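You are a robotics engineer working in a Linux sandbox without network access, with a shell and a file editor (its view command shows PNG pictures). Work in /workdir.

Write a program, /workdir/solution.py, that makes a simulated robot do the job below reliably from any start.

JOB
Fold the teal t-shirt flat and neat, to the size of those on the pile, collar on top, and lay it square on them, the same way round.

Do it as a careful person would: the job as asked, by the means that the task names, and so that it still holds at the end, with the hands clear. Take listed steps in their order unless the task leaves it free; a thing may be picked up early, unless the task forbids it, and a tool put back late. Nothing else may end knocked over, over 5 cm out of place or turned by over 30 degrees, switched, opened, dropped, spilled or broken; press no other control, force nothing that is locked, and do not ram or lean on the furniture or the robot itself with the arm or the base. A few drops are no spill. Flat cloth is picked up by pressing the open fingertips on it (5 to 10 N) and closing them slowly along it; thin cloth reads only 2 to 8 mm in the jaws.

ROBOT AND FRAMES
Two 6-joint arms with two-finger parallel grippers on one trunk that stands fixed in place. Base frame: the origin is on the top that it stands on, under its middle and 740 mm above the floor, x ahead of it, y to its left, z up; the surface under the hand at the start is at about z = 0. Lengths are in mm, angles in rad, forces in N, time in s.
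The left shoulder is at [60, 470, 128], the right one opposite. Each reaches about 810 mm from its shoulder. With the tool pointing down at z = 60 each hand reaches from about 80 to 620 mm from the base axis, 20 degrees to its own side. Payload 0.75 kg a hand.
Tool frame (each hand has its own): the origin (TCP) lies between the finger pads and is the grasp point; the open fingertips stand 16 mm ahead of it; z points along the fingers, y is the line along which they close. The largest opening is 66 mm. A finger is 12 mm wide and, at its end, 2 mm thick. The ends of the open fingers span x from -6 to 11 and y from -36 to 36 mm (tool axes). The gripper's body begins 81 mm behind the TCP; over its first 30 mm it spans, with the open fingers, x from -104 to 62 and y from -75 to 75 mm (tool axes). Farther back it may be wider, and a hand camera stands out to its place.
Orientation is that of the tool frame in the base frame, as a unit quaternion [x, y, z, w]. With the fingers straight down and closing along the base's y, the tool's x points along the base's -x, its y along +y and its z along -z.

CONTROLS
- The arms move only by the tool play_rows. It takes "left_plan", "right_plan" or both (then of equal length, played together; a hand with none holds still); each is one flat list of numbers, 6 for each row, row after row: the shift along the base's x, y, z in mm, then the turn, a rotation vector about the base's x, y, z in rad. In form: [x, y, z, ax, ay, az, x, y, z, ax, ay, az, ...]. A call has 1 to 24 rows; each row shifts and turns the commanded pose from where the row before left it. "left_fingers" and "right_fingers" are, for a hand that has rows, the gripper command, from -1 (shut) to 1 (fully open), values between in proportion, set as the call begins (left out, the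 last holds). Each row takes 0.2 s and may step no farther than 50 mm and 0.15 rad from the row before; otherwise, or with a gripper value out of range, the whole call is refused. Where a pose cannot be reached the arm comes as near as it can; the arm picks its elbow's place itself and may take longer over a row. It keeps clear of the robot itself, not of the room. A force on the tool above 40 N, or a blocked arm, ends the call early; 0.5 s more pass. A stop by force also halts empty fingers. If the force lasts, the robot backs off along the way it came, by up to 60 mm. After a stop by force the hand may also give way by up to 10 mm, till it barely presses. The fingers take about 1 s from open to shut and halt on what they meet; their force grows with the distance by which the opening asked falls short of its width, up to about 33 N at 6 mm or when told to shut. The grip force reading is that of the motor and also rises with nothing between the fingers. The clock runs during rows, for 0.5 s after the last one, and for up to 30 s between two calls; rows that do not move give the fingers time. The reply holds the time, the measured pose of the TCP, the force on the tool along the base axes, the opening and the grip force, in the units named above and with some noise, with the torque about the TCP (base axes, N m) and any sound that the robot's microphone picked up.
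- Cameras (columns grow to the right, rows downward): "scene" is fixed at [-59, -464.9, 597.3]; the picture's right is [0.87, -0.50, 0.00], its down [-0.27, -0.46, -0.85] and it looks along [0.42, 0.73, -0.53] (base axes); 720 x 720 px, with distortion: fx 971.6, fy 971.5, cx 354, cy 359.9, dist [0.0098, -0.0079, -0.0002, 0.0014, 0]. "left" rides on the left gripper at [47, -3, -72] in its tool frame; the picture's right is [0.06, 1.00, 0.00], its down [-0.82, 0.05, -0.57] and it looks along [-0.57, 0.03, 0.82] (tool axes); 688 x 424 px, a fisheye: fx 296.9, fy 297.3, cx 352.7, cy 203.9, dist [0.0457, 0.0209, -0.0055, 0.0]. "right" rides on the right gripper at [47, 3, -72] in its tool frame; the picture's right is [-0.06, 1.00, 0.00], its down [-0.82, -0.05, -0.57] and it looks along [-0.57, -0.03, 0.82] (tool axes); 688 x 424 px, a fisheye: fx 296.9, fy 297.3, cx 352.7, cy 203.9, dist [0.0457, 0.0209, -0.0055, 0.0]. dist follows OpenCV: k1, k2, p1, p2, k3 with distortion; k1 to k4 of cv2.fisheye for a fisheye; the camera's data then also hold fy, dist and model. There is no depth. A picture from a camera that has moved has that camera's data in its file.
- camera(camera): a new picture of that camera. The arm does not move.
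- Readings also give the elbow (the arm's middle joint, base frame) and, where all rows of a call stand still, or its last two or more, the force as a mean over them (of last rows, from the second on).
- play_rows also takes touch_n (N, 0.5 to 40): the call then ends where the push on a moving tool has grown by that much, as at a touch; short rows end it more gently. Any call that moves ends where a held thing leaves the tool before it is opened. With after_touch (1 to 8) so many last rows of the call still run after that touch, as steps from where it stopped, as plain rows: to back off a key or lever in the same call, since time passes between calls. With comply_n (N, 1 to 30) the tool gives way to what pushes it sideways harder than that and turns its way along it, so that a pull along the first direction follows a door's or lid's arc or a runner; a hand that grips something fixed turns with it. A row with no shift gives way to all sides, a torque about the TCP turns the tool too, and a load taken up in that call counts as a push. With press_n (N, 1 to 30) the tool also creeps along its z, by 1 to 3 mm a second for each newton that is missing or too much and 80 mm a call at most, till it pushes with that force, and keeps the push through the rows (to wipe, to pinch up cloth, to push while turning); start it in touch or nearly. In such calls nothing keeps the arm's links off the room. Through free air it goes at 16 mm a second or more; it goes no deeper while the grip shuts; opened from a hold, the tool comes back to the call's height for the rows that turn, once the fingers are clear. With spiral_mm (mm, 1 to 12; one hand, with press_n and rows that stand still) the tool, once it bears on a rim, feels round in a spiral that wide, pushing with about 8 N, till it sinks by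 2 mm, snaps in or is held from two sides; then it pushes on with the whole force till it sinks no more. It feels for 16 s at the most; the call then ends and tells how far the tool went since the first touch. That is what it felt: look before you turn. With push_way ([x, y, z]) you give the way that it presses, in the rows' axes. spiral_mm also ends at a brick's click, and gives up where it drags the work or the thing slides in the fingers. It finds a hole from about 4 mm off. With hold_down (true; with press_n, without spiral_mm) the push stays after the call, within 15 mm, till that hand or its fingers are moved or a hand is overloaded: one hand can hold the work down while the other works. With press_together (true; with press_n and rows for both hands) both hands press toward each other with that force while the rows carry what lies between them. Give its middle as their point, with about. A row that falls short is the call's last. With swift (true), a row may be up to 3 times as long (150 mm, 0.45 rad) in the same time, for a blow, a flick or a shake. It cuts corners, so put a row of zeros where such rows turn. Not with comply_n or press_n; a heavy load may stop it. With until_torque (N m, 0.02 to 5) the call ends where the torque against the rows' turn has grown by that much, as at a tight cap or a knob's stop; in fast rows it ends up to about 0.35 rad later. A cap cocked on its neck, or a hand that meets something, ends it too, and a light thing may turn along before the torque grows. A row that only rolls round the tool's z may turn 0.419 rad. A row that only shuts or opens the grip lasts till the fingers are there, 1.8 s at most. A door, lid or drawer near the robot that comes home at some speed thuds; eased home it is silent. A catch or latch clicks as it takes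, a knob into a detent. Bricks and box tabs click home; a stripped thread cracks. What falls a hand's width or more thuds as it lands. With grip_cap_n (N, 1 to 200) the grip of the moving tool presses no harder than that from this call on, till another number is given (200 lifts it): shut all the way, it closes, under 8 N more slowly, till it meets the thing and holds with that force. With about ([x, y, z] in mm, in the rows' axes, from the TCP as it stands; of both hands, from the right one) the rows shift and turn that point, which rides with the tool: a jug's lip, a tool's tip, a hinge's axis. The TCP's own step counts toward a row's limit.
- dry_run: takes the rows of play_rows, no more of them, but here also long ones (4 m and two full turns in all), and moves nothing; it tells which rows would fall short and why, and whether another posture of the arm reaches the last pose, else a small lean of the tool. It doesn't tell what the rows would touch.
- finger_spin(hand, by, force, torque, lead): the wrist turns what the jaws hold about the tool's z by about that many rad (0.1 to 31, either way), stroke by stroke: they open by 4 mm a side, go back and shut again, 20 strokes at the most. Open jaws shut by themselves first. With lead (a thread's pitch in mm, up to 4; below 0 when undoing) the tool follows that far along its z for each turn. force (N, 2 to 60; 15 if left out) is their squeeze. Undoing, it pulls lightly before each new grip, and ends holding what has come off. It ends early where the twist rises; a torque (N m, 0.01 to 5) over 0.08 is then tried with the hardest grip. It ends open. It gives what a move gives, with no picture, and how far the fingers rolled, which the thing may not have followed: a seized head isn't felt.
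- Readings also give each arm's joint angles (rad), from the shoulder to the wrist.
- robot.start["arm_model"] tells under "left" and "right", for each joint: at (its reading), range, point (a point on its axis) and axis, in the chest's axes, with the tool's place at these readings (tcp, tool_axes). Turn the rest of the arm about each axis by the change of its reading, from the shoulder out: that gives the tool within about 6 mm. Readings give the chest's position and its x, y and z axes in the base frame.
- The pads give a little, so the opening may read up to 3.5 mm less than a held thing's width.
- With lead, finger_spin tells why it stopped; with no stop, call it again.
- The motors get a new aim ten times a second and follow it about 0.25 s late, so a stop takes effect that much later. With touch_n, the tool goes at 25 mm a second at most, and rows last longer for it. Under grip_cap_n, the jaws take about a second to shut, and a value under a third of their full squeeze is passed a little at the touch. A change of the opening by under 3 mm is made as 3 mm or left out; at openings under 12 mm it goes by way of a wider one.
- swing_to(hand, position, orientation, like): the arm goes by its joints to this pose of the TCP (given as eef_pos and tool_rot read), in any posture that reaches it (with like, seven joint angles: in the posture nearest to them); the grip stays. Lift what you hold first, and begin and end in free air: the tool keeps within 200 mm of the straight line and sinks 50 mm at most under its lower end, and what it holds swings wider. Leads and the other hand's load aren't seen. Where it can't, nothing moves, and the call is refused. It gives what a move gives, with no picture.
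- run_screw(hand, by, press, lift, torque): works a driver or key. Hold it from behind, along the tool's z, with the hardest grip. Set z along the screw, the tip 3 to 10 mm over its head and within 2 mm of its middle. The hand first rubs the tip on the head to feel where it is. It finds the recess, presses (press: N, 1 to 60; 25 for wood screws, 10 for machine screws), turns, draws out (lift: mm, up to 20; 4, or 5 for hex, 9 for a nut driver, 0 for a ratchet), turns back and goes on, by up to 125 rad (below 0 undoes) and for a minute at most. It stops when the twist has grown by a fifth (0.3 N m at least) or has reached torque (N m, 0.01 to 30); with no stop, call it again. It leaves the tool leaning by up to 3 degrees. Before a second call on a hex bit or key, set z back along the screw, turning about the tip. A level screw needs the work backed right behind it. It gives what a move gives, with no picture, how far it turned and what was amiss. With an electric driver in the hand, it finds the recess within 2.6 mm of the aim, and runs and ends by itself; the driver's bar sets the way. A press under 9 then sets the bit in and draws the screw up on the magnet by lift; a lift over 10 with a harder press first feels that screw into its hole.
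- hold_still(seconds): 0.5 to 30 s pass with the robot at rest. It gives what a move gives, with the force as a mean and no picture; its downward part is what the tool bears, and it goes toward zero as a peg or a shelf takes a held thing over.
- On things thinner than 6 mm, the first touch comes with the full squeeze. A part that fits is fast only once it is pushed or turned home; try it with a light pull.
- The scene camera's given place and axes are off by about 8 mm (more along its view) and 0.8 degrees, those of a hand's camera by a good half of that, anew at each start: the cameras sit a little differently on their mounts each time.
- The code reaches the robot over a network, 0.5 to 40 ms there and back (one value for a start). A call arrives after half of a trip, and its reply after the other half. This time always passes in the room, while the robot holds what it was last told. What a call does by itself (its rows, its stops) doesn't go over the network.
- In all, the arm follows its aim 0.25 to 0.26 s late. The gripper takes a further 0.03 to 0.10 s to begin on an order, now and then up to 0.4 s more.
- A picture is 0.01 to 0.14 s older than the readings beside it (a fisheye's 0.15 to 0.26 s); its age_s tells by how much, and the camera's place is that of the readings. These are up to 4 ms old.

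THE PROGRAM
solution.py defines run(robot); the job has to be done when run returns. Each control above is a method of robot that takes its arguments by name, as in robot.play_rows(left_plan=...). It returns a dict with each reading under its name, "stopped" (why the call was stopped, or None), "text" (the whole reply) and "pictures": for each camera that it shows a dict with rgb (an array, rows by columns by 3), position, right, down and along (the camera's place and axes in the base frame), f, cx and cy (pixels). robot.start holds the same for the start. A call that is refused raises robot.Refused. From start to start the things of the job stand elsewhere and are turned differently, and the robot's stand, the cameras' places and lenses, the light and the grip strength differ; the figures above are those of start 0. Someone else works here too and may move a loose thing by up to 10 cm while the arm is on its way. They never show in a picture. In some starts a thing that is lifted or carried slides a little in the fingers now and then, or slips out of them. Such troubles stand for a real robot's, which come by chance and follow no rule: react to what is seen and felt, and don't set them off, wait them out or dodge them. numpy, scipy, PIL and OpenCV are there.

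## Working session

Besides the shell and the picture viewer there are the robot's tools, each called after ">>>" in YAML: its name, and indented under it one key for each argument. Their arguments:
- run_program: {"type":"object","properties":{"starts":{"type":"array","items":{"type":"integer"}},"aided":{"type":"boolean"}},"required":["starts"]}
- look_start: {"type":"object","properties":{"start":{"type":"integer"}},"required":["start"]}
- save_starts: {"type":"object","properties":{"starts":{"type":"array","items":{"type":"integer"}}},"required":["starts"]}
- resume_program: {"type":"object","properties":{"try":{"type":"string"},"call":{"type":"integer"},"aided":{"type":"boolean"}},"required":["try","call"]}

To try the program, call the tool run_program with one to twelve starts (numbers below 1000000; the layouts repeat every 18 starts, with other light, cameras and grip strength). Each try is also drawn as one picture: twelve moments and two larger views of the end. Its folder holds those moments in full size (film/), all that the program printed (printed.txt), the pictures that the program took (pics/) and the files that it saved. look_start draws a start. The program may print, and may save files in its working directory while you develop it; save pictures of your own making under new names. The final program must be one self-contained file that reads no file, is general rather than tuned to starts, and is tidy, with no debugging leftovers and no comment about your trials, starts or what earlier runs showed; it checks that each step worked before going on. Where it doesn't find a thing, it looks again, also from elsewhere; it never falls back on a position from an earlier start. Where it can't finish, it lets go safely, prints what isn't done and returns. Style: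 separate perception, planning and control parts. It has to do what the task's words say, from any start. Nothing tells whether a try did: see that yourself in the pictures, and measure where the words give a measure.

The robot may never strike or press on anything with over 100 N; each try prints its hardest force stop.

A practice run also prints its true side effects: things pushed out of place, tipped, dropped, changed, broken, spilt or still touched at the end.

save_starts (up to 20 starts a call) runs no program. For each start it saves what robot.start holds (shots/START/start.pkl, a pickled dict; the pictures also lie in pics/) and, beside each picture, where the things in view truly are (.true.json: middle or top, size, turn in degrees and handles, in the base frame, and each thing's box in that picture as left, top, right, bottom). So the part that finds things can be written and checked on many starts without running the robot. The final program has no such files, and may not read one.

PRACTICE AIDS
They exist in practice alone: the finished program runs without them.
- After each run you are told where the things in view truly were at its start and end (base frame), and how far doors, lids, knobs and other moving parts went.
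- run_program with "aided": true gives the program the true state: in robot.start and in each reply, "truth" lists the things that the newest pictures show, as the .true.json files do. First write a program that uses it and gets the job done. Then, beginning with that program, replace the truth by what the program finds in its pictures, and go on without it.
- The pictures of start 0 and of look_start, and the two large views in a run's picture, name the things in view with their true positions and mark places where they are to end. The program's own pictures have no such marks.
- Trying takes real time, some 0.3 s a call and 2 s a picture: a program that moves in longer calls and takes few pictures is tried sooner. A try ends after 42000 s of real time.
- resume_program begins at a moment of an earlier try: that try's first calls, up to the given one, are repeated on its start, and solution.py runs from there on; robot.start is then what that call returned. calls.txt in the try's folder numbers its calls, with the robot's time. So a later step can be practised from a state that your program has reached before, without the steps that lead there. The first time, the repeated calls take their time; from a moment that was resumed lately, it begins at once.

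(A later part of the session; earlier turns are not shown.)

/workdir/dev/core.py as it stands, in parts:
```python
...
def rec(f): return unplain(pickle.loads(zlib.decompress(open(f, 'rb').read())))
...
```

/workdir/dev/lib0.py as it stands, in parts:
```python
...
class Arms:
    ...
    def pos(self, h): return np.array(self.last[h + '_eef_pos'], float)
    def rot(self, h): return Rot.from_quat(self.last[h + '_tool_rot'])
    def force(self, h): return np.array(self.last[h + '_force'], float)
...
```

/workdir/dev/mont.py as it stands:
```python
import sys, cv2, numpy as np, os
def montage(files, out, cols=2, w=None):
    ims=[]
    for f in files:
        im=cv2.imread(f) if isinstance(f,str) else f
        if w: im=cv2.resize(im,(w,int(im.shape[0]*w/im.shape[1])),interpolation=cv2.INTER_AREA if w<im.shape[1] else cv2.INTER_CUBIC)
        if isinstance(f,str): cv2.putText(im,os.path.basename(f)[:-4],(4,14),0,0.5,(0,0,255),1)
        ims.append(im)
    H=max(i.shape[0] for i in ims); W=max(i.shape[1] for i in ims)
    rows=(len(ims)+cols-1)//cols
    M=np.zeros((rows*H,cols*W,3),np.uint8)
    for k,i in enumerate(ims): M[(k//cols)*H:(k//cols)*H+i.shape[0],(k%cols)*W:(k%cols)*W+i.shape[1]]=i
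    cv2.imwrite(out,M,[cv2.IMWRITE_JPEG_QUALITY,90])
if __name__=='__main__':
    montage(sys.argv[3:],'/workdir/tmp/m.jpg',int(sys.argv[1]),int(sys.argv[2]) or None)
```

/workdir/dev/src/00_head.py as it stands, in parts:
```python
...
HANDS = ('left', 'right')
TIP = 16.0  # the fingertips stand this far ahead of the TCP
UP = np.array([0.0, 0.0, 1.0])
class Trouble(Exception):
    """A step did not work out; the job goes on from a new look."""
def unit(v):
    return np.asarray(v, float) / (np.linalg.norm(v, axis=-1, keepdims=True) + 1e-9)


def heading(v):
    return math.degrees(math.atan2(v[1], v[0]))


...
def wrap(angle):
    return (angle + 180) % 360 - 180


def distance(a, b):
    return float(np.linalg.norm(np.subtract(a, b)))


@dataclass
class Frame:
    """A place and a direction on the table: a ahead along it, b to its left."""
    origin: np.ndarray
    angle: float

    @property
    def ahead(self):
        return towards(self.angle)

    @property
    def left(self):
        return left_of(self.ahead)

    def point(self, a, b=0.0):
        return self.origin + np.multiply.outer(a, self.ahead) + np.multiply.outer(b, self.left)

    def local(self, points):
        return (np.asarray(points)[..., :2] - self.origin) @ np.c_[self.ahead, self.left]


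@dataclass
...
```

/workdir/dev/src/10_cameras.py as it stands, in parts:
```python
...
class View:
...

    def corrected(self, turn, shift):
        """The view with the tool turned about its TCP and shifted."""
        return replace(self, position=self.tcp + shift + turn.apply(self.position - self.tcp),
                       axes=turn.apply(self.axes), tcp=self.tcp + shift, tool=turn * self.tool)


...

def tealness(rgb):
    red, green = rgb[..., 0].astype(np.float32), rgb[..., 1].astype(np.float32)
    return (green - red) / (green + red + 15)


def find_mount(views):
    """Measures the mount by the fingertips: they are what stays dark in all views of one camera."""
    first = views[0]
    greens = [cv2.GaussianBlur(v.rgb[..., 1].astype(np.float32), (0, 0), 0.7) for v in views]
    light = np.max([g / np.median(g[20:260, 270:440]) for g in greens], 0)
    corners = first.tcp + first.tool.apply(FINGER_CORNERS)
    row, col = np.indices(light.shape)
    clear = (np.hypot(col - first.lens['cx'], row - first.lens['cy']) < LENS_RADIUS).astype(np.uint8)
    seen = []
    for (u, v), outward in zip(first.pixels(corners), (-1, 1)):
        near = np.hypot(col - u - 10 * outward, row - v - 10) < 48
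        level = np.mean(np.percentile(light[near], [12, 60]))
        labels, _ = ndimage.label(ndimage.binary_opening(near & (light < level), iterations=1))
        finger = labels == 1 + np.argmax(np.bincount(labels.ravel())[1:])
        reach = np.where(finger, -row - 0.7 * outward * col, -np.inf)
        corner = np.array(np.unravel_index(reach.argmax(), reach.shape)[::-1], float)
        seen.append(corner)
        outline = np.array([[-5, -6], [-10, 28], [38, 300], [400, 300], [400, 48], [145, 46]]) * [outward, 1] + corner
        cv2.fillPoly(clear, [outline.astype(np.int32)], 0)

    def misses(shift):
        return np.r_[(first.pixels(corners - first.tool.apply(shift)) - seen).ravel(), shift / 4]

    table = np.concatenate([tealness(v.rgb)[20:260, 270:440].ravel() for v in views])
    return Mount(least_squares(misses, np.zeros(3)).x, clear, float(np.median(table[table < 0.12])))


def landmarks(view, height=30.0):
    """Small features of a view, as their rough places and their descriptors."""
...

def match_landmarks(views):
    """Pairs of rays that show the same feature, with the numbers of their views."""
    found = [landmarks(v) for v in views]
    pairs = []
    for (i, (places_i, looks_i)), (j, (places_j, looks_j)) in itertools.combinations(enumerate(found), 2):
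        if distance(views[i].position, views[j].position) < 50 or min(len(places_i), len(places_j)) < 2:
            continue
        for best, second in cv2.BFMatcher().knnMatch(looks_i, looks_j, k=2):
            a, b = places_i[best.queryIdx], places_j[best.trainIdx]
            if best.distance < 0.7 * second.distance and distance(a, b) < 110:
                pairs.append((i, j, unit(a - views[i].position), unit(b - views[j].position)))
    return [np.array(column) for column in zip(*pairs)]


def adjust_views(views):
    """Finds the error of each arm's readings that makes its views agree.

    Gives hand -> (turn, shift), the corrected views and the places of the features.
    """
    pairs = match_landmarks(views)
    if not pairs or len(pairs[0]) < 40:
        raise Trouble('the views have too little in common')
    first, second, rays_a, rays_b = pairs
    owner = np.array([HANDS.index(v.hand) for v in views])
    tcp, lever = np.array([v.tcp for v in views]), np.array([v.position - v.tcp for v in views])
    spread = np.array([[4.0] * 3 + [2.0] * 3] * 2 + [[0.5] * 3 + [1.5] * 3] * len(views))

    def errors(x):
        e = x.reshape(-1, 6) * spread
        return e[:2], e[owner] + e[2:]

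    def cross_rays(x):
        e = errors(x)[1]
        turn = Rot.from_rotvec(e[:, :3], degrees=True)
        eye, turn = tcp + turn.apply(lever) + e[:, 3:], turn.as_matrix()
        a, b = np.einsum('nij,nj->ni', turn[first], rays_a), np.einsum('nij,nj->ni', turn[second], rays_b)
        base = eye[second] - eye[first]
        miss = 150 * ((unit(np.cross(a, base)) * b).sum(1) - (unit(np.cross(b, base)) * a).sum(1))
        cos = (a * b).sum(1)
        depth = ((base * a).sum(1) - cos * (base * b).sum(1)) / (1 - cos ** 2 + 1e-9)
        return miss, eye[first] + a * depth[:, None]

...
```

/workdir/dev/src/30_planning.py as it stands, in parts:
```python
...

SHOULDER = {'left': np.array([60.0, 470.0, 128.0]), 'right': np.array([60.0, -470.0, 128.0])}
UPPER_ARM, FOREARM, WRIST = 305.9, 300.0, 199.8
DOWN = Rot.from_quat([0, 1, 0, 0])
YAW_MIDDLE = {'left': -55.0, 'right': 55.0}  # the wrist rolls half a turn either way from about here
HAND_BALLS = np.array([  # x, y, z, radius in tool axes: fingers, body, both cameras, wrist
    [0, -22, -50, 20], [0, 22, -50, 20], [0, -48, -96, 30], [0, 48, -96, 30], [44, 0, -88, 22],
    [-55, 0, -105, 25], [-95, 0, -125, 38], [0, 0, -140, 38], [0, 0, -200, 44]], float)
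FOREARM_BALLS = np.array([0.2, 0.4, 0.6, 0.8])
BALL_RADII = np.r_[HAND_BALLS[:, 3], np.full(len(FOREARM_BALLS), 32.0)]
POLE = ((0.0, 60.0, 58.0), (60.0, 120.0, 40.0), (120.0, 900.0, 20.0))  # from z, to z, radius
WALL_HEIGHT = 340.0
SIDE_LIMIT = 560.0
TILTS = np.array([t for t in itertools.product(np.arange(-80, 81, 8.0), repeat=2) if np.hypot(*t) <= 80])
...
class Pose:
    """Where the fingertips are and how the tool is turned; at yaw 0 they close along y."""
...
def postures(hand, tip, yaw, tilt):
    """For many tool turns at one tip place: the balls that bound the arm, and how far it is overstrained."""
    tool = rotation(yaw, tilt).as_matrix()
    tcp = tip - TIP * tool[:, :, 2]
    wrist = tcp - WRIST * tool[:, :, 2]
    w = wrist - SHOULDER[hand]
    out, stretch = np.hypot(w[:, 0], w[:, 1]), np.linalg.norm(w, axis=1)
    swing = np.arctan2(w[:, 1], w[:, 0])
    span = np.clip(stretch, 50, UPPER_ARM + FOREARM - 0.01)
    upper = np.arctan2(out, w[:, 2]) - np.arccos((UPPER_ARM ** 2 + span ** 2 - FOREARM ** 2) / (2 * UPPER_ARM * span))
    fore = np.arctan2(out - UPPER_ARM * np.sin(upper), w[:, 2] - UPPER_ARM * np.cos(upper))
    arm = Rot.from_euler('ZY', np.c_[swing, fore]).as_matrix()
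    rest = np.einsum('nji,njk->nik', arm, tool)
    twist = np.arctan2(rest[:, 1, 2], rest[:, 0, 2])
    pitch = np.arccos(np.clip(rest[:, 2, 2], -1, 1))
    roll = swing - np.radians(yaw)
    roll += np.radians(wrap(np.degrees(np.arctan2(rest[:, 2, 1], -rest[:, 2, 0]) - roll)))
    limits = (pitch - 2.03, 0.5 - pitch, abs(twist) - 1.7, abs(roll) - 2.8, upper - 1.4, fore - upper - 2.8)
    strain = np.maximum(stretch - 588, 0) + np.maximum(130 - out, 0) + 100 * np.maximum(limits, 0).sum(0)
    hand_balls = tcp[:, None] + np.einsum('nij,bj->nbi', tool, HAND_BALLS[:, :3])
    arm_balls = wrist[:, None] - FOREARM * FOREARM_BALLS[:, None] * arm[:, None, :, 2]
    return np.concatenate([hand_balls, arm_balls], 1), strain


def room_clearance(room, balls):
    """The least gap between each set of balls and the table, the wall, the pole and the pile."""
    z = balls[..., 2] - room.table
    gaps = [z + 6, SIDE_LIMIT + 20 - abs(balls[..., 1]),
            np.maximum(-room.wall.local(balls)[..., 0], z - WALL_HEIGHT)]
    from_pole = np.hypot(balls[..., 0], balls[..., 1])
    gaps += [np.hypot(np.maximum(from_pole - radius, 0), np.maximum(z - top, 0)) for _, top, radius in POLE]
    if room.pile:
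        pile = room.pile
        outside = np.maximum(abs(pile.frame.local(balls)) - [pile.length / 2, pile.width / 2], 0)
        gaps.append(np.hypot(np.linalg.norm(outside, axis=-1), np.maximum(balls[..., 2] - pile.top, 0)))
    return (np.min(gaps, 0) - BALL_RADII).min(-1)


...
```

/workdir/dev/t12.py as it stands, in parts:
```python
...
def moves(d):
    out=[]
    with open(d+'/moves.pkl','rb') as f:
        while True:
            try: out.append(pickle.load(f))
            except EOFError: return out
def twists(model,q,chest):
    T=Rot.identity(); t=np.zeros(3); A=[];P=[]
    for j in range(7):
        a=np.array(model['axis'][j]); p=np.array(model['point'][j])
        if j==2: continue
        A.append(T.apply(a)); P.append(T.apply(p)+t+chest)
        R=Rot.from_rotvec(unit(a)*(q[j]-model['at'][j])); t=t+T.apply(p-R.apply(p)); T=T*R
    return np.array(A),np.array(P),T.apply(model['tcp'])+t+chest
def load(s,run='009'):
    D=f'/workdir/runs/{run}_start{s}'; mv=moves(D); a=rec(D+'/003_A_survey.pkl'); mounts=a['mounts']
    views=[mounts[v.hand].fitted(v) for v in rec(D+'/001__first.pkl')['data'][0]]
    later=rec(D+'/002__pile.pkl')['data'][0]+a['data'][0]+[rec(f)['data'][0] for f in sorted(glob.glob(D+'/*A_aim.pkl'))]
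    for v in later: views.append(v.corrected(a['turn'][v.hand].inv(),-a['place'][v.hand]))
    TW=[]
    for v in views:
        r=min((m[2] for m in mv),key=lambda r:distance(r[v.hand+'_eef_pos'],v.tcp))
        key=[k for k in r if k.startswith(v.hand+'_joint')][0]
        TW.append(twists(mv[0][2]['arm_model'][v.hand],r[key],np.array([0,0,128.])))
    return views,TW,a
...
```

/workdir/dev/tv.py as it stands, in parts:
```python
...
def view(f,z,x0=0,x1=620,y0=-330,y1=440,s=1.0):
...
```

```bash
cd /workdir && cat >> dev/core.py <<'EOF'
def plain(o):
    if isinstance(o, Rot): return ('Rot', o.as_quat())
    if hasattr(o, '__dataclass_fields__'): return (type(o).__name__, {k: plain(getattr(o, k)) for k in o.__dataclass_fields__})
    if isinstance(o, dict): return {k: plain(v) for k, v in o.items()}
    if isinstance(o, (list, tuple)): return [plain(v) for v in o]
    return o
EOF
time python3 dev/t12.py 0 1 3 4 7 9 13 16 && time python3 dev/t13.py 0 1 3 4 7 9 13 16
```

```text
0 2369 0.8
1 3076 0.6
3 3129 0.8
4 3935 0.7
7 3052 0.7
9 2021 0.8
13 3264 0.7
16 3063 0.7
0 [1.88, 0.46, 0.55, 0.45] [-0.1  0.7 -0.5  0.4 -0.8  1.1  0.7  0.3 -0.1 -2.1 -1.7  0.5]
1 [1.16, 0.46, 0.5, 0.44] [-0.6  0.2  0.2  0.6  0.2  0.1  0.2  0.2  0.5  0.4 -2.1 -0.2]
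3 [3.38, 0.49, 0.96, 0.41] [ 0.4 -0.5  0.2 -3.5  1.   1.8  2.  -0.  -0.7 -3.6 -0.6  1. ]
4 [1.5, 0.4, 0.5, 0.39] [ 0.5 -0.4 -0.2 -1.  -0.6 -1.4  0.5 -0.2 -0.3 -2.2  0.3  0.8]
7 [2.85, 0.37, 0.51, 0.34] [-2.5 -0.2 -0.1  2.6  3.9  0.7  1.5  0.2 -0.8 -0.1 -1.9 -3.4]
9 [1.35, 0.55, 0.8, 0.51] [ 0.7  0.1  0.2 -1.8  0.2 -0.7 -0.3  0.  -0.   0.3  1.4 -1.9]
13 [1.66, 0.55, 0.62, 0.47] [ 1.4  0.1 -0.4 -3.5 -0.9  3.1 -0.   0.2 -0.4 -1.1  0.8  1.3]
16 [2.3, 0.48, 0.74, 0.42] [-0.1  0.3 -0.7  1.1 -1.1 -0.4 -1.2 -0.4  0.3  2.7 -0.6 -1.1]
real	0m35.282s
user	0m39.424s
sys	0m2.360s

real	0m15.293s
user	0m30.039s
sys	0m0.208s
```

View /workdir/runs/009_start3/film.png

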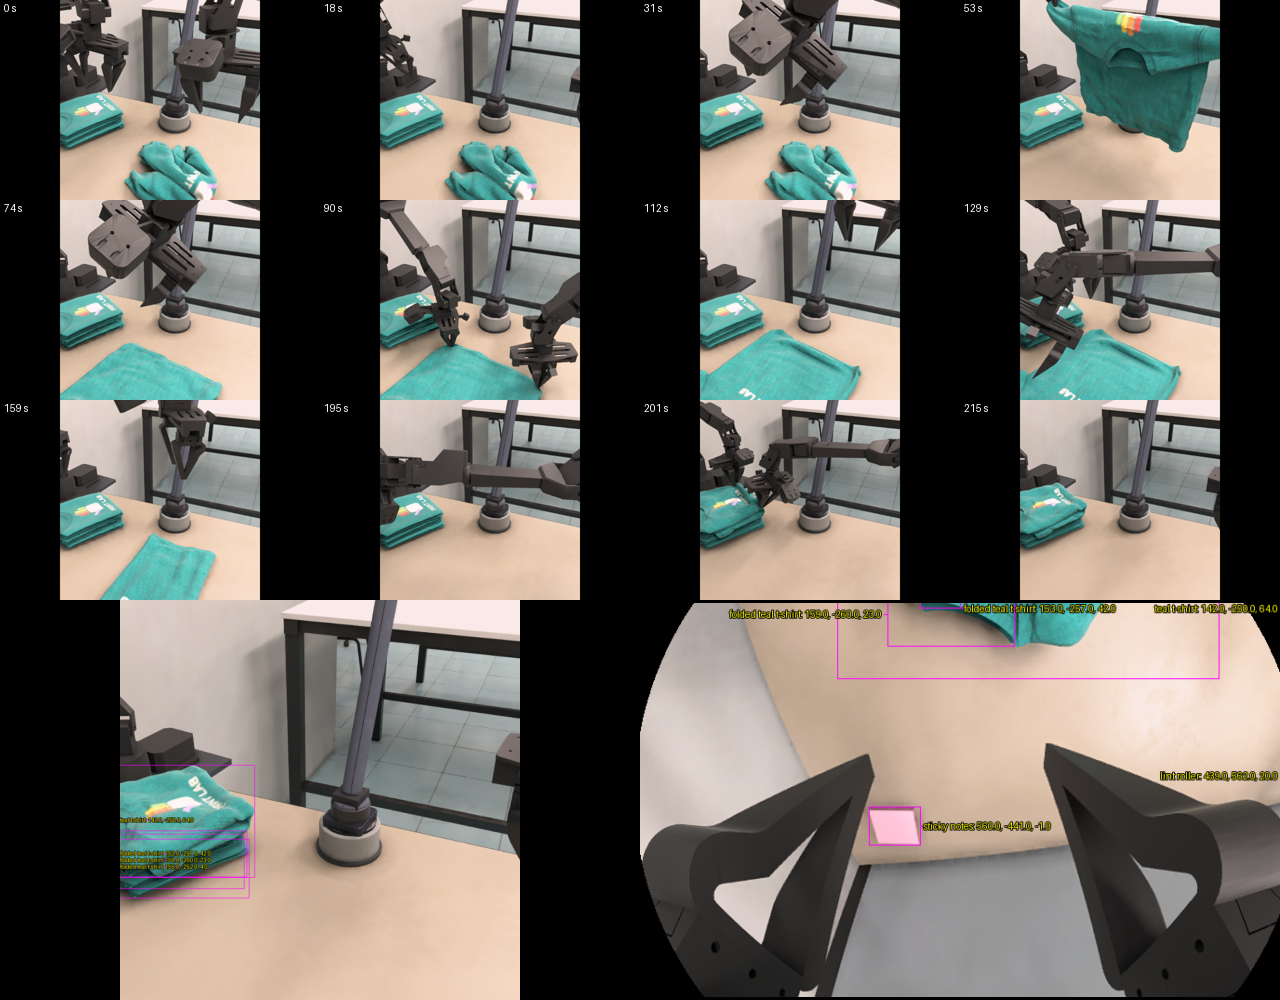

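```bash
cd /workdir && cat dev/t11.py dev/t3.py dev/t6.py dev/t7.py dev/t10.py dev/dist.py dev/mont.py; python3 dev/t11.py 009
```

```text
exec(open('/workdir/dev/core.py').read())
run=sys.argv[1]; ims=[]
for f in sorted(glob.glob(f'/workdir/runs/{run}_start*/*Z_pile.pkl'),key=lambda f:int(f.split('start')[1].split('/')[0])):
    d=rec(f); p=d['room'].pile
    m=draw_map(d['data'][0],d['mounts'],Chart.around(p.frame,340,340,1.0),p.top+14)
    im=show(m,[],False,f.split('start')[1].split('/')[0]); c=im.shape[0]//2
    cv2.rectangle(im,(int(c-p.width/2),int(c-p.length/2)),(int(c+p.width/2),int(c+p.length/2)),(0,0,255),1); ims.append(im)
montage(ims,'/workdir/tmp/m.jpg',3 if len(ims)<7 else 4,400)
exec(open('/workdir/dev/core.py').read())
run,pat=sys.argv[1:3]; ims=[]
ch=Chart.around(Frame(np.array([320.0,90.0]),0.0),580,620,1.3)
for f in sorted(glob.glob(f'/workdir/runs/{run}_start*/*{pat}.pkl'),key=lambda f:(int(f.split('start')[1].split('/')[0]),f)):
    if len(sys.argv)>3 and f.split('start')[1].split('/')[0] not in sys.argv[3:]: continue
    d=rec(f); m=survey_map(d,ch,False); t=own(d)
    pts=[(np.array(c[:2]),(0,0,255)) for c in t['own_corners']+[t['neck']]] if t else []
    ims.append(show(m,pts,False,f.split('start')[1]))
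montage(ims,'/workdir/tmp/m.jpg',4 if len(ims)>6 else 3 if len(ims)>4 else 2,477 if len(ims)>6 else 600)
exec(open('/workdir/dev/core.py').read())
run=sys.argv[1]; ims=[]
for s in sys.argv[2:]:
  for st in 'JK':
    fs=sorted(glob.glob(f'/workdir/runs/{run}_start{s}/*{st}_survey.pkl'))
    if not fs: continue
    d=rec(fs[0]); m=survey_map(d); sh=Shirt.on(m); ch,sc=find_chest(m,d['room'].pile)
    a,b=ch.local(sh.points).T
    row=' '.join(f"{b[abs(a-x)<2].max():.0f}/{b[abs(a-x)<2].min():.0f}" if (abs(a-x)<2).any() else '-' for x in (70,30,-30,-100,-200,-280))
    print(s,st,f'{sc:.2f} ang {ch.angle:.0f} a {a.min():.0f}..{a.max():.0f}',row)
exec(open('/workdir/dev/core.py').read())
run,st=sys.argv[1:3]; ims=[]
for s in sys.argv[3:]:
    for f in sorted(glob.glob(f'/workdir/runs/{run}_start{s}/*{st}_closeup.pkl'))[:1]:
        for v in rec(f)['data'][0]:
            im=v.rgb[90:400,190:520,::-1].copy(); cv2.putText(im,f'{s} {v.hand}',(4,14),0,.5,(0,0,255),1); ims.append(im)
montage(ims,'/workdir/tmp/m.jpg',4 if len(ims)<9 else 6)
exec(open('/workdir/dev/core.py').read())
WALLS={}
for f in glob.glob('/workdir/runs/008_start*/*A_survey.pkl'): WALLS[int(f.split('start')[1].split('/')[0])]=rec(f)['room'].wall
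class FS:
    def __init__(s,f,half): s.f=f; s.half=half
    def edge(s,near,out,r): return near
def report(n,room,H,verbose):
    pinch,paths,cost=plan_carry(room,H.grasps,[w for w,_ in H.legs])
    e=paths[-1][-1]; print(H.name[0],round(cost),*[e[h].tip[:2].astype(int) for h in HANDS],'y',*[round(pinch[h].yaw) for h in HANDS],'t',*[int(max(np.linalg.norm(p[h].tilt) for l in paths for p in l)) for h in HANDS],end=' | ')
    if cost>1000 and os.environ.get('V'):
        for l in [[pinch]]+paths:
            for p in l:
                c=best_poses(room,{h:(q.tip,np.array([q.yaw]),q.tilt[None],np.zeros(1)) for h,q in p.items()})[1]
                if c>500: print('    ',round(c),[(h,q.tip.round(),round(q.yaw),q.tilt,round(postures(h,q.tip,np.array([q.yaw]),q.tilt[None])[1][0]),round(room_clearance(room,postures(h,q.tip,np.array([q.yaw]),q.tilt[None])[0])[0])) for h,q in p.items()])
    return Frame((e['left'].tip+e['right'].tip)[:2]/2,heading(e['left'].tip-e['right'].tip)-90)
for n in map(int,sys.argv[1:]):
    print('\n',n,end=' '); room=layout(n); room.wall=WALLS.get(n,room.wall)
    e=report(n,room,plan_hem_hang(room,[np.array([200.,280]),np.array([205.,-10])]),1)
    chest=Frame(e.point(322),e.angle); e=report(n,room,plan_side_folds(room,FS(0,0),chest,[e.point(-3,155),e.point(-3,-155)]),1)
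    chest=Frame(e.point(-88,108),e.angle+90); report(n,room,plan_stacking(room,FS(0,0),chest),1)
import re,sys,numpy as np
run,st=sys.argv[1:3]
for s in sys.argv[3:]:
    out=[]
    for l in open(f'/workdir/runs/{run}_start{s}/log.txt'):
        if l.startswith((st+' at',st+' shut')):
            m=re.findall(r'\| ([lr]) \[([^\]]*)\] e=\[([^\]]*)\].*?g=([\d.]+)',l)
            p=[np.array(a.split(),float)+np.array(b.split(),float) for _,a,b,_ in m]; e=[np.array(b.split(),float) for _,a,b,_ in m]
            out.append(f"{np.linalg.norm(p[0]-p[1]):.0f}(dz{e[0][2]:+.0f}{e[1][2]:+.0f})")
    print(s,' '.join(out),'g',[x[3] for x in m])
import sys, cv2, numpy as np, os
def montage(files, out, cols=2, w=None):
    ims=[]
    for f in files:
        im=cv2.imread(f) if isinstance(f,str) else f
        if w: im=cv2.resize(im,(w,int(im.shape[0]*w/im.shape[1])),interpolation=cv2.INTER_AREA if w<im.shape[1] else cv2.INTER_CUBIC)
        if isinstance(f,str): cv2.putText(im,os.path.basename(f)[:-4],(4,14),0,0.5,(0,0,255),1)
        ims.append(im)
    H=max(i.shape[0] for i in ims); W=max(i.shape[1] for i in ims)
    rows=(len(ims)+cols-1)//cols
    M=np.zeros((rows*H,cols*W,3),np.uint8)
    for k,i in enumerate(ims): M[(k//cols)*H:(k//cols)*H+i.shape[0],(k%cols)*W:(k%cols)*W+i.shape[1]]=i
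    cv2.imwrite(out,M,[cv2.IMWRITE_JPEG_QUALITY,90])
if __name__=='__main__':
    montage(sys.argv[3:],'/workdir/tmp/m.jpg',int(sys.argv[1]),int(sys.argv[2]) or None)
```

View /workdir/tmp/m.jpg

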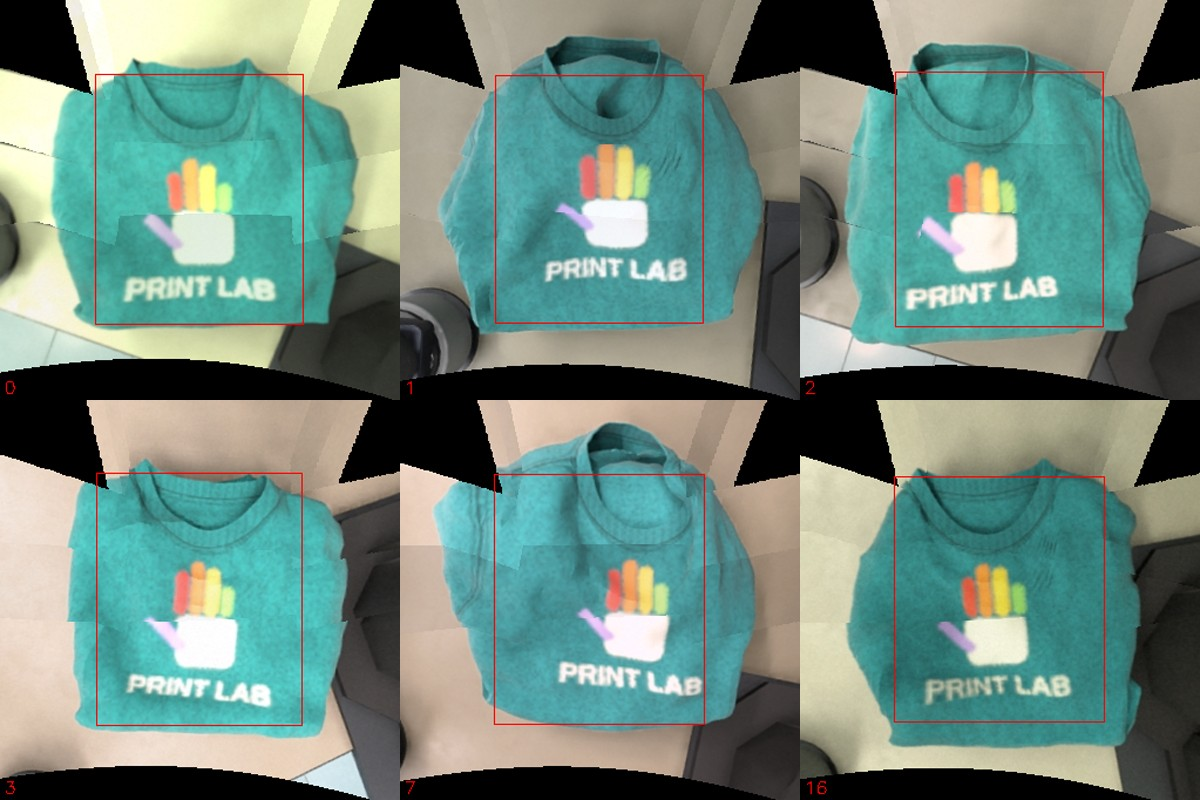

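```bash
cd /workdir && cat > dev/t14.py <<'EOF'
exec(open('/workdir/dev/t12.py').read().split("if __name__")[0])
for s in sys.argv[2:]:
    D=f'/workdir/runs/{sys.argv[1]}_start{s}'; mv=moves(D)
    fs=glob.glob(D+'/003_A_survey.pkl'); w=rec(fs[0])['room'].wall if fs else None
    r=mv[-1][2]; el=np.array([m[2]['right_elbow'] for m in mv])
    f=w or Frame(np.array([600.,0]),0)
    loc=f.local(el); k=loc[:,1].argmin()
    print(s,'wall',None if w is None else (round(np.linalg.norm(w.origin)),w.angle),'stop',r['stopped'],'elbow',r['right_elbow'],'loc',loc[-1],'| extreme',el[k],loc[k], 'minx',el[:,0].min())
    if r['stopped']: print('    ',r['right_eef_pos'],[ (k,v) for k,v in r.items() if 'joint' in k and 'right' in k], r['text'][-260:].replace('\n',' | '))
EOF
python3 dev/t14.py 009 0 1 2 3 4 5 6 7 9 11 13 16
```

```text
0 wall (637, np.float64(3.5)) stop None elbow [63.1, -467.8, 434.1] loc [-602.6 -470.8] | extreme [  12.1 -579.   410.3] [-660.3 -578.7] minx -27.0
1 wall (619, np.float64(-3.5)) stop None elbow [67.9, -464.0, 434.2] loc [-522.9 -459. ] | extreme [  54.2 -584.   412. ] [-529.2 -579.6] minx -27.0
2 wall (609, np.float64(6.0)) stop None elbow [55.1, -472.9, 434.0] loc [-603.6 -476.1] | extreme [  41.  -612.1  397.9] [-632.2 -613. ] minx -27.1
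3 wall (593, np.float64(6.5)) stop None elbow [62.1, -469.0, 433.9] loc [-584.4 -473. ] | extreme [  81.8 -595.   406.1] [-579.1 -600.4] minx -24.9
4 wall (613, np.float64(-8.5)) stop stopped in row 17 (right hand): the arm was blocked (upper arm on something outside); the commanded pose is now the measured one elbow [-8.9, -551.9, 414.1] loc [-540.2 -547.2] | extreme [  -8.9 -551.9  414.1] [-540.2 -547.2] minx -25.0
     [177.7, -320.6, 160.5] [('right_joint angles', [0.873, -0.555, 0.0, 2.307, 0.03, 1.377, 0.602]), ("right joints allow a turn about the tool's z of", [2.443, -3.665])] 1] | chest axes: [[1.0, 0.0, 0.0], [0.0, 1.0, 0.0], [0.0, 0.0, 1.0]] | hardest press of base, trunk or arm so far: 40 N | stops so far: 1 | stopped in row 17 (right hand): the arm was blocked (upper arm on something outside); the commanded pose is now the measured one
5 wall None stop stopped in row 7 (right hand): the arm was blocked; the commanded pose is now the measured one elbow [-16.9, -521.9, 419.0] loc [-616.9 -521.9] | extreme [ -16.9 -521.9  419. ] [-616.9 -521.9] minx -16.9
     [202.6, -328.5, 241.0] [('right_joint angles', [0.592, -0.504, 0.0, 2.018, 0.192, 1.674, 0.269]), ("right joints allow a turn about the tool's z of", [2.793, -3.316])] ht upper arm leant on something, up to 13 N | chest position: [-0.0, 0.0, 128.0] | chest axes: [[1.0, -0.0001, 0.0], [0.0001, 1.0, 0.0], [0.0, 0.0, 1.0]] | stops so far: 1 | stopped in row 7 (right hand): the arm was blocked; the commanded pose is now the measured one
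6 wall (595, np.float64(1.5)) stop stopped in row 11 (right hand): the arm was blocked (upper arm on something outside); the commanded pose is now the measured one elbow [30.9, -540.0, 423.9] loc [-578.2 -540.6] | extreme [  30.9 -540.   423.9] [-578.2 -540.6] minx -25.0
     [145.7, -242.3, 232.0] [('right_joint angles', [1.175, -0.447, 0.0, 1.997, 0.044, 1.496, 2.662]), ("right joints allow a turn about the tool's z of", [0.349, -5.585])] 2] | chest axes: [[1.0, 0.0, 0.0], [0.0, 1.0, 0.0], [0.0, 0.0, 1.0]] | hardest press of base, trunk or arm so far: 35 N | stops so far: 1 | stopped in row 11 (right hand): the arm was blocked (upper arm on something outside); the commanded pose is now the measured one
7 wall (601, np.float64(3.0)) stop None elbow [73.9, -459.8, 433.2] loc [-551.3 -463. ] | extreme [ -28.  -571.   403.1] [-658.8 -568.8] minx -28.0
9 wall (611, np.float64(-8.0)) stop stopped in row 6 (right hand): the arm was blocked (upper arm on something outside); the commanded pose is now the measured one elbow [-34.1, -539.9, 411.1] loc [-569.6 -539.4] | extreme [ -34.1 -539.9  411.1] [-569.6 -539.4] minx -34.1
     [184.7, -362.9, 269.5] [('right_joint angles', [0.639, -0.588, 0.0, 1.965, 0.061, 1.833, -0.506]), ("right joints allow a turn about the tool's z of", [3.491, -2.443])] st axes: [[1.0, 0.0, -0.0001], [0.0, 1.0, 0.0], [0.0001, 0.0, 1.0]] | hardest press of base, trunk or arm so far: 46 N | stops so far: 1 | stopped in row 6 (right hand): the arm was blocked (upper arm on something outside); the commanded pose is now the measured one
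11 wall (615, np.float64(-7.5)) stop stopped in row 8 (right hand): the arm was blocked (upper arm on something outside); the commanded pose is now the measured one elbow [8.0, -535.2, 422.1] loc [-537.2 -529.6] | extreme [   8.  -535.2  422.1] [-537.2 -529.6] minx -24.0
     [189.7, -301.4, 267.1] [('right_joint angles', [0.895, -0.471, 0.0, 1.894, 0.023, 1.723, 1.059]), ("right joints allow a turn about the tool's z of", [1.92, -4.014])] .1] | chest axes: [[1.0, 0.0, 0.0], [0.0, 1.0, 0.0], [0.0, 0.0, 1.0]] | hardest press of base, trunk or arm so far: 42 N | stops so far: 1 | stopped in row 8 (right hand): the arm was blocked (upper arm on something outside); the commanded pose is now the measured one
13 wall (605, np.float64(-11.5)) stop None elbow [79.1, -215.1, 297.1] loc [-484.6 -195. ] | extreme [ -26.9 -530.   415. ] [-525.7 -524.7] minx -26.9
16 wall (615, np.float64(-3.5)) stop None elbow [57.0, -472.1, 434.1] loc [-529.3 -467.7] | extreme [  82.  -583.9  411. ] [-497.5 -577.8] minx -28.0
```

View /workdir/runs/009_start5/film.png

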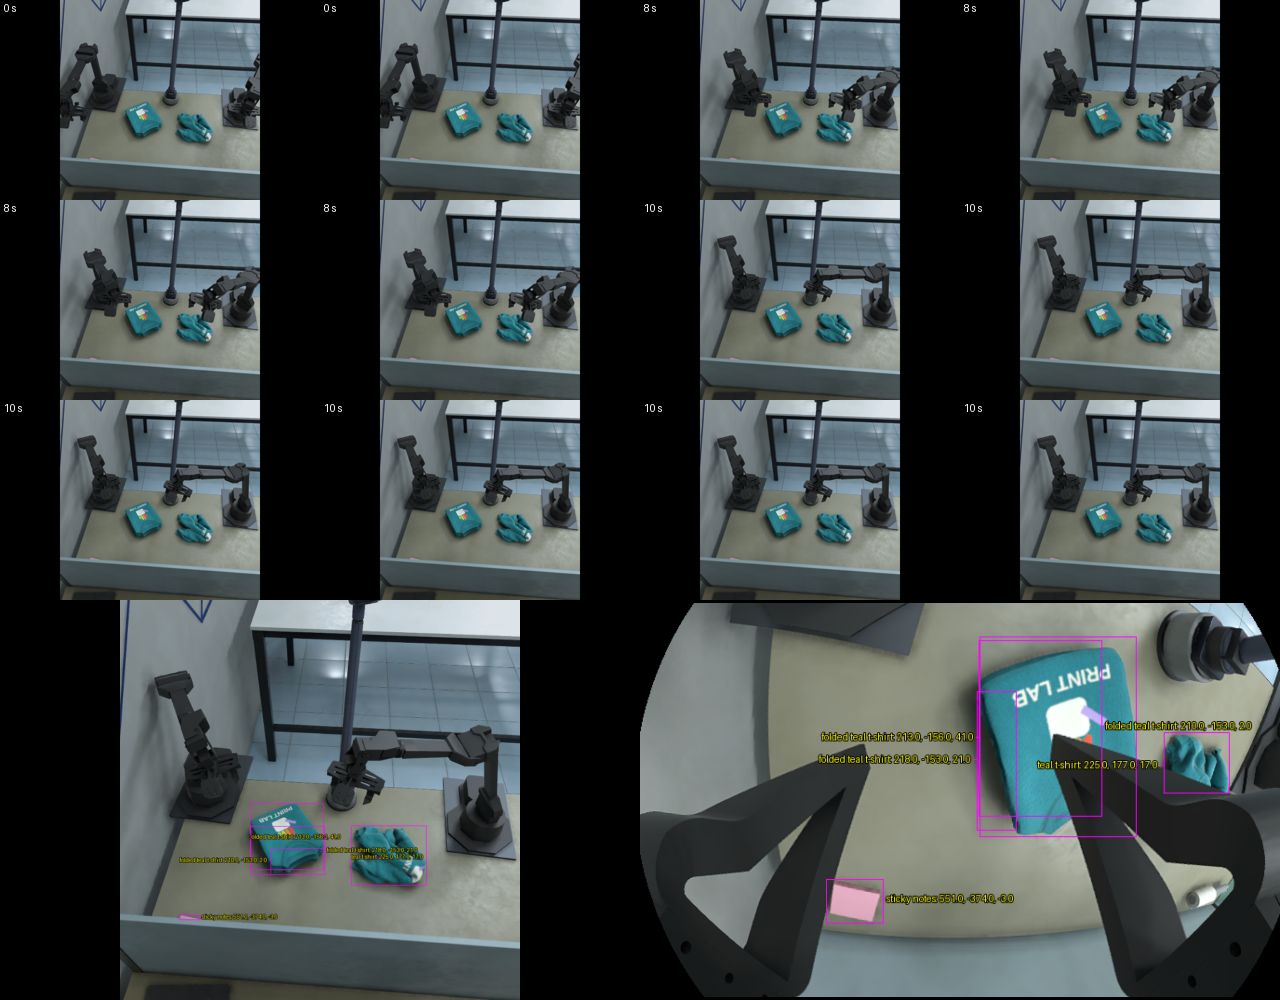

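```bash
cd /workdir/dev && cp -r src src_009 && cat > src/05_arm.py <<'EOF'


# ---------------------------------------------------------------- the arms' geometry

SHOULDER = {'left': np.array([60.0, 470.0, 128.0]), 'right': np.array([60.0, -470.0, 128.0])}
UPPER_ARM, FOREARM, WRIST = 305.9, 300.0, 199.8


def arm_links(hand, tcp, fingers):
    """Elbow, wrist and the elbow's axis, for TCP places and directions of the fingers."""
    wrist = tcp - WRIST * fingers
    reach = wrist - SHOULDER[hand]
    span = np.clip(np.linalg.norm(reach, axis=-1, keepdims=True), 50, UPPER_ARM + FOREARM - 0.01)
    along = (UPPER_ARM ** 2 - FOREARM ** 2 + span ** 2) / (2 * span)
    hinge = unit(np.cross(UP, reach))
    elbow = SHOULDER[hand] + along * unit(reach) + np.sqrt(UPPER_ARM ** 2 - along ** 2) * np.cross(unit(reach), hinge)
    return elbow, wrist, hinge


def turn_joints(hand, tcp, tool, angles):
    """Where the tool gets to when the six joints turn on by these angles."""
    fingers = tool.apply(UP)
    elbow, wrist, hinge = arm_links(hand, tcp, fingers)
    forearm = unit(wrist - elbow)
    joints = [(SHOULDER[hand], UP), (SHOULDER[hand], hinge), (elbow, hinge),
              (wrist, forearm), (wrist, unit(np.cross(forearm, fingers))), (wrist, fingers)]
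    for (point, axis), angle in zip(joints[::-1], angles[::-1]):
        turn = Rot.from_rotvec(axis * angle, degrees=True)
        tcp, tool = point + turn.apply(tcp - point), turn * tool
    return tcp, tool
EOF
python3 - <<'EOF'
import re
p='/workdir/dev/src/10_cameras.py'; s=open(p).read()
a=s.index("    def corrected(self, turn, shift):"); b=s.index("def tealness")
s=s[:a].rstrip()+'''


@dataclass
class Mount:
    """What is learnt about a hand's camera and the arm that carries it."""
    clear: np.ndarray  # the pixels that the fingers leave free
    tint: float  # the table's tealness
    shift: np.ndarray  # of the camera, in tool axes
    turn: np.ndarray = field(default_factory=lambda: np.zeros(3))  # of the camera, in tool axes
    offsets: np.ndarray = field(default_factory=lambda: np.zeros(6))  # of the joints from their readings

    def corrected(self, view):
        tcp, tool = turn_joints(view.hand, view.tcp, view.tool, self.offsets)
        to_tool = view.tool.inv()
        return replace(view, position=tcp + tool.apply(to_tool.apply(view.position - view.tcp) + self.shift),
                       axes=(tool * Rot.from_rotvec(self.turn, degrees=True) * to_tool).apply(view.axes),
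                       tcp=tcp, tool=tool, clear=self.clear)


'''+s[b:]
s=s.replace("return Mount(least_squares(misses, np.zeros(3)).x, clear, float(np.median(table[table < 0.12])))","return Mount(clear, float(np.median(table[table < 0.12])), least_squares(misses, np.zeros(3)).x)")
a=s.index("def match_landmarks")
s=s[:a]+'''def match_landmarks(views):
    """Pairs of rays (in their cameras' axes) that show the same feature, with the numbers of their views."""
    found = [landmarks(v) for v in views]
    rays = [unit(places - v.position) @ v.axes.T for v, (places, _) in zip(views, found)]
    pairs = []
    for (i, (places_i, looks_i)), (j, (places_j, looks_j)) in itertools.combinations(enumerate(found), 2):
        if distance(views[i].position, views[j].position) < 50 or min(len(places_i), len(places_j)) < 2:
            continue
        for best, second in cv2.BFMatcher().knnMatch(looks_i, looks_j, k=2):
            if best.distance < 0.7 * second.distance and distance(places_i[best.queryIdx], places_j[best.trainIdx]) < 110:
                pairs.append((i, j, rays[i][best.queryIdx], rays[j][best.trainIdx]))
    if len(pairs) < 40:
        raise Trouble('the views have too little in common')
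    return [np.array(column) for column in zip(*pairs)]


def cross_rays(views, pairs):
    """By how many pixels each pair of rays misses, and where they come closest."""
    first, second, rays_a, rays_b = pairs
    eyes, axes = np.array([v.position for v in views]), np.array([v.axes for v in views])
    a, b = np.einsum('ni,nij->nj', rays_a, axes[first]), np.einsum('ni,nij->nj', rays_b, axes[second])
    base = eyes[second] - eyes[first]
    miss = 150 * ((unit(np.cross(a, base)) * b).sum(1) - (unit(np.cross(b, base)) * a).sum(1))
    cos = (a * b).sum(1)
    depth = ((base * a).sum(1) - cos * (base * b).sum(1)) / (1 - cos ** 2 + 1e-9)
    return miss, eyes[first] + a * depth[:, None]


def adjust_mounts(views, mounts):
    """The mounts with which the views agree best, and the places of the features in them."""
    pairs = match_landmarks([mounts[v.hand].corrected(v) for v in views])
    likely = np.array([0.5, 0.5, 0.5, 1.0, 0.5, 0.5, 2.5, 2.5, 2.5])

    def adjusted(x):
        return {h: replace(mounts[h], turn=e[:3], offsets=e[3:]) for h, e in zip(HANDS, x.reshape(2, -1) * likely)}

    def crossed(x):
        trial = adjusted(x)
        return cross_rays([trial[v.hand].corrected(v) for v in views], pairs)

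    def residuals(x, scale):
        miss = crossed(x)[0]
        return np.r_[np.sign(miss) * np.sqrt(np.log1p((miss / scale) ** 2)), x]

    x = np.zeros(2 * len(likely))
    for scale in (10, 4, 2, 1):
        x = least_squares(residuals, x, args=(scale,), max_nfev=8).x
    miss, places = crossed(x)
    return adjusted(x), places[abs(miss) < 1]
'''
open(p,'w').write(s)

p='/workdir/dev/src/30_planning.py'; s=open(p).read()
s=s.replace("""SHOULDER = {'left': np.array([60.0, 470.0, 128.0]), 'right': np.array([60.0, -470.0, 128.0])}
UPPER_ARM, FOREARM, WRIST = 305.9, 300.0, 199.8
""","")
s=s.replace("""FOREARM_BALLS = np.array([0.2, 0.4, 0.6, 0.8])
BALL_RADII = np.r_[HAND_BALLS[:, 3], np.full(len(FOREARM_BALLS), 32.0)]""","""ARM_BALLS = np.array([[0.2, 32], [0.4, 32], [0.6, 32], [0.8, 32], [1.0, 45]])  # part of the way to the elbow, radius
BALL_RADII = np.r_[HAND_BALLS[:, 3], ARM_BALLS[:, 1]]""")
s=s.replace("SIDE_LIMIT = 560.0","SIDE_LIMIT = 550.0  # a wall may stand right beside an arm's plate").replace("SIDE_LIMIT + 20 - abs","SIDE_LIMIT - abs")
a=s.index("    tcp = tip - TIP * tool[:, :, 2]"); b=s.index("def room_clearance")
s=s[:a]+'''    x, y, z = np.moveaxis(tool, -1, 0)
    tcp = tip - TIP * z
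    elbow, wrist, hinge = arm_links(hand, tcp, z)
    reach, upper, fore = wrist - SHOULDER[hand], unit(elbow - SHOULDER[hand]), unit(wrist - elbow)
    twist = np.arctan2(dot(hinge, z), dot(np.cross(hinge, fore), z))
    pitch = np.arccos(dot(fore, z))
    roll = np.degrees(np.arctan2(reach[:, 1], reach[:, 0])) - yaw
    roll = np.radians(roll + wrap(np.degrees(np.arctan2(dot(fore, y), -dot(fore, x))) - roll))
    beyond = (pitch - 2.03, 0.5 - pitch, abs(twist) - 1.7, abs(roll) - 2.8,
              np.arccos(upper[:, 2]) - 1.4, np.arccos(dot(upper, fore)) - 2.8)  # rad
    strain = 100 * np.maximum(beyond, 0).sum(0) + np.maximum(np.linalg.norm(reach, axis=1) - 588, 0)
    strain += np.maximum(130 - np.linalg.norm(reach[:, :2], axis=1), 0)
    hand_balls = tcp[:, None] + np.einsum('nij,bj->nbi', tool, HAND_BALLS[:, :3])
    arm_balls = wrist[:, None] + ARM_BALLS[:, :1] * (elbow - wrist)[:, None]
    return np.concatenate([hand_balls, arm_balls], 1), strain


'''+s[b:]
open(p,'w').write(s)
p='/workdir/dev/src/00_head.py'; s=open(p).read()
s=s.replace("def heading(v):","def dot(a, b):\n    return (a * b).sum(-1)\n\n\ndef heading(v):")
open(p,'w').write(s)
p='/workdir/dev/src/10_cameras.py'; s=open(p).read()
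s=s.replace("miss = 150 * ((unit(np.cross(a, base)) * b).sum(1) - (unit(np.cross(b, base)) * a).sum(1))","miss = 150 * (dot(unit(np.cross(a, base)), b) - dot(unit(np.cross(b, base)), a))")
s=s.replace("cos = (a * b).sum(1)","cos = dot(a, b)").replace("((base * a).sum(1) - cos * (base * b).sum(1))","(dot(base, a) - cos * dot(base, b))")
open(p,'w').write(s)
EOF
cat > t15.py <<'EOF'
exec(open('/workdir/dev/t12.py').read().split("def twists")[0])
def raw_views(s,run='009'):
    D=f'/workdir/runs/{run}_start{s}'; a=rec(D+'/003_A_survey.pkl'); mounts=a['mounts']
    views=rec(D+'/001__first.pkl')['data'][0]
    later=rec(D+'/002__pile.pkl')['data'][0]+a['data'][0]+[rec(f)['data'][0] for f in sorted(glob.glob(D+'/*A_aim.pkl'))]
    for v in later:
        R=a['turn'][v.hand].inv(); tcp=v.tcp-a['place'][v.hand]; tool=R*v.tool
        views.append(replace(v,position=tcp+R.apply(v.position-v.tcp)-tool.apply(mounts[v.hand].shift),axes=R.apply(v.axes),tcp=tcp,tool=tool))
    return views,mounts,a
TEST=[('left',Pose(np.array([500.,0,0]),0.,np.array([10.,-10]))),('left',Pose(np.array([60.,-140,70]),0.,np.array([0.,-24]))),('right',Pose(np.array([130.,60,0]),0.,np.array([0.,0]))),('right',Pose(np.array([60.,-300,70]),0.,np.array([0.,-24])))]
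def errs(m): return np.array([turn_joints(h,p.tip,p.rot,m[h].offsets)[0]-p.tip for h,p in TEST])
if __name__=='__main__':
  for s in sys.argv[1:]:
    views,mounts,a=raw_views(s); t=time.time(); full,pl=adjust_mounts(views,mounts); t=time.time()-t
    tp=max([t for t in a['truth'] if 'folded' in t['name']],key=lambda t:t['top_z'])
    near=np.linalg.norm(pl[:,:2]-a['room'].pile.frame.origin,axis=1)<70
    print(s,f'{t:.0f}s','top',np.median(pl[near,2]).round(1),'old',round(a['room'].pile.top),'true',tp['top_z'],'err',errs(full).round().astype(int).tolist())
    for n in (8,14): print('    ',n,(errs(adjust_mounts(views[:n],mounts)[0])-errs(full)).round().astype(int).tolist())
    z=[]
    for st,k,r in moves(f'/workdir/runs/009_start{s}'):
        if 'press_n' in k and 'left_fingers' in k:
            for h in HANDS:
                R=Rot.from_quat(r[h+'_tool_rot']); p=np.array(r[h+'_eef_pos']); q,Q=turn_joints(h,p,R,full[h].offsets); z.append([(p+TIP*R.apply(UP))[2],(q+TIP*Q.apply(UP))[2]])
    print('     raw z',np.array(z)[:,0],'corr',np.array(z)[:,1])
EOF
python3 t15.py 0 1 3 4 7 9 16
```

```text
0 5s top 52.5 old 57 true 60.0 err [[2, -2, -3], [0, -4, -2], [1, 6, -2], [5, 6, -3]]
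     8 [[0, 0, -1], [1, 0, -1], [0, -1, -1], [0, -1, -1]]
     14 [[0, 0, 0], [0, 0, 0], [0, 0, 0], [0, 0, 0]]
     raw z [1.1 3.8 3.  3.2 2.8 7.7 2.8 3.4] corr [-1.5  1.7  1.4  1.1 -0.6  1.5  1.2  1. ]
1 5s top 45.5 old 51 true 55.0 err [[2, 5, -4], [4, 2, -4], [-3, 4, -5], [-2, 3, -5]]
     8 [[0, 0, 1], [0, -1, 1], [-1, 0, 1], [0, 0, 1]]
     14 [[0, 0, 1], [0, 0, 1], [-1, 0, 1], [0, 0, 0]]
     raw z [-1.6  1.1 -2.8 -1.8 -0.6 -1.2 -2.9 -1.9] corr [-3.9 -3.9 -4.7 -6.7 -5.5 -6.4 -5.3 -6.9]
3 6s top 49.5 old 53 true 54.0 err [[3, 7, 3], [6, 3, 2], [-6, 7, 4], [6, 7, 1]]
     8 [[-1, 0, -3], [0, 0, -3], [0, 0, -2], [0, -1, -1]]
     14 [[0, 0, 0], [0, 0, 0], [0, 0, 1], [0, 0, 0]]
     raw z [-3.4 -2.  -2.3 -3.3 -3.4 -1.2 -1.3  0. ] corr [-1.9  1.8 -1.3 -0.   3.1 -0.5  0.2  2.9]
4 6s top 52.7 old 53 true 58.0 err [[1, -4, 6], [-2, -3, 6], [2, 1, 3], [6, 1, 2]]
     8 [[0, 0, -2], [0, 0, -1], [-1, -1, -1], [0, -1, -1]]
     14 [[0, 0, 0], [0, 0, 0], [0, 0, 0], [0, 0, 0]]
     raw z [-2.2  0.1 -0.5 -1.3 -2.2  1.1  0.6  0.4] corr [1.3 3.2 2.1 1.9 4.3 1.8 4.  3.6]
7 5s top 51.2 old 50 true 57.0 err [[5, 22, 0], [19, 12, -2], [-12, 12, 3], [-4, 11, -1]]
     8 [[0, -1, 0], [-1, 0, 0], [0, 0, -1], [0, 0, 0]]
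     14 [[0, 0, 0], [-1, 0, 0], [0, 0, 0], [0, 0, 0]]
     raw z [-0.9 -3.6 -1.3 -3.8  8.5 -3.5 -1.5 -3.4] corr [-0.1 -1.3 -1.  -1.6  2.6 -2.2 -0.6 -1.2]
9 5s top 54.6 old 52 true 60.0 err [[-3, 0, -2], [-3, 1, -2], [2, -5, 0], [0, -4, 2]]
     8 [[0, 0, -2], [0, 0, -2], [-1, 0, -2], [0, -1, -1]]
     14 [[0, 0, 2], [0, 0, 2], [0, 0, 1], [0, 0, 0]]
     raw z [2.  2.6 2.5 2.3 3.  1.1 2.2 4.2] corr [0.7 2.6 1.4 2.3 2.3 1.  1.  3.3]
16 6s top 51.1 old 51 true 58.0 err [[2, -6, 2], [-2, -6, 3], [3, 1, 2], [-5, 1, -1]]
     8 [[1, 0, -1], [1, 0, -1], [1, 1, -2], [1, 1, 0]]
     14 [[0, 0, -2], [0, 0, -2], [0, 0, -4], [0, 0, -1]]
     raw z [-1.2  1.1  0.   0.4  2.2  0.6  1.5  1. ] corr [-0.5  2.7  0.8  1.6  2.6  1.8  2.2  2.9]
```

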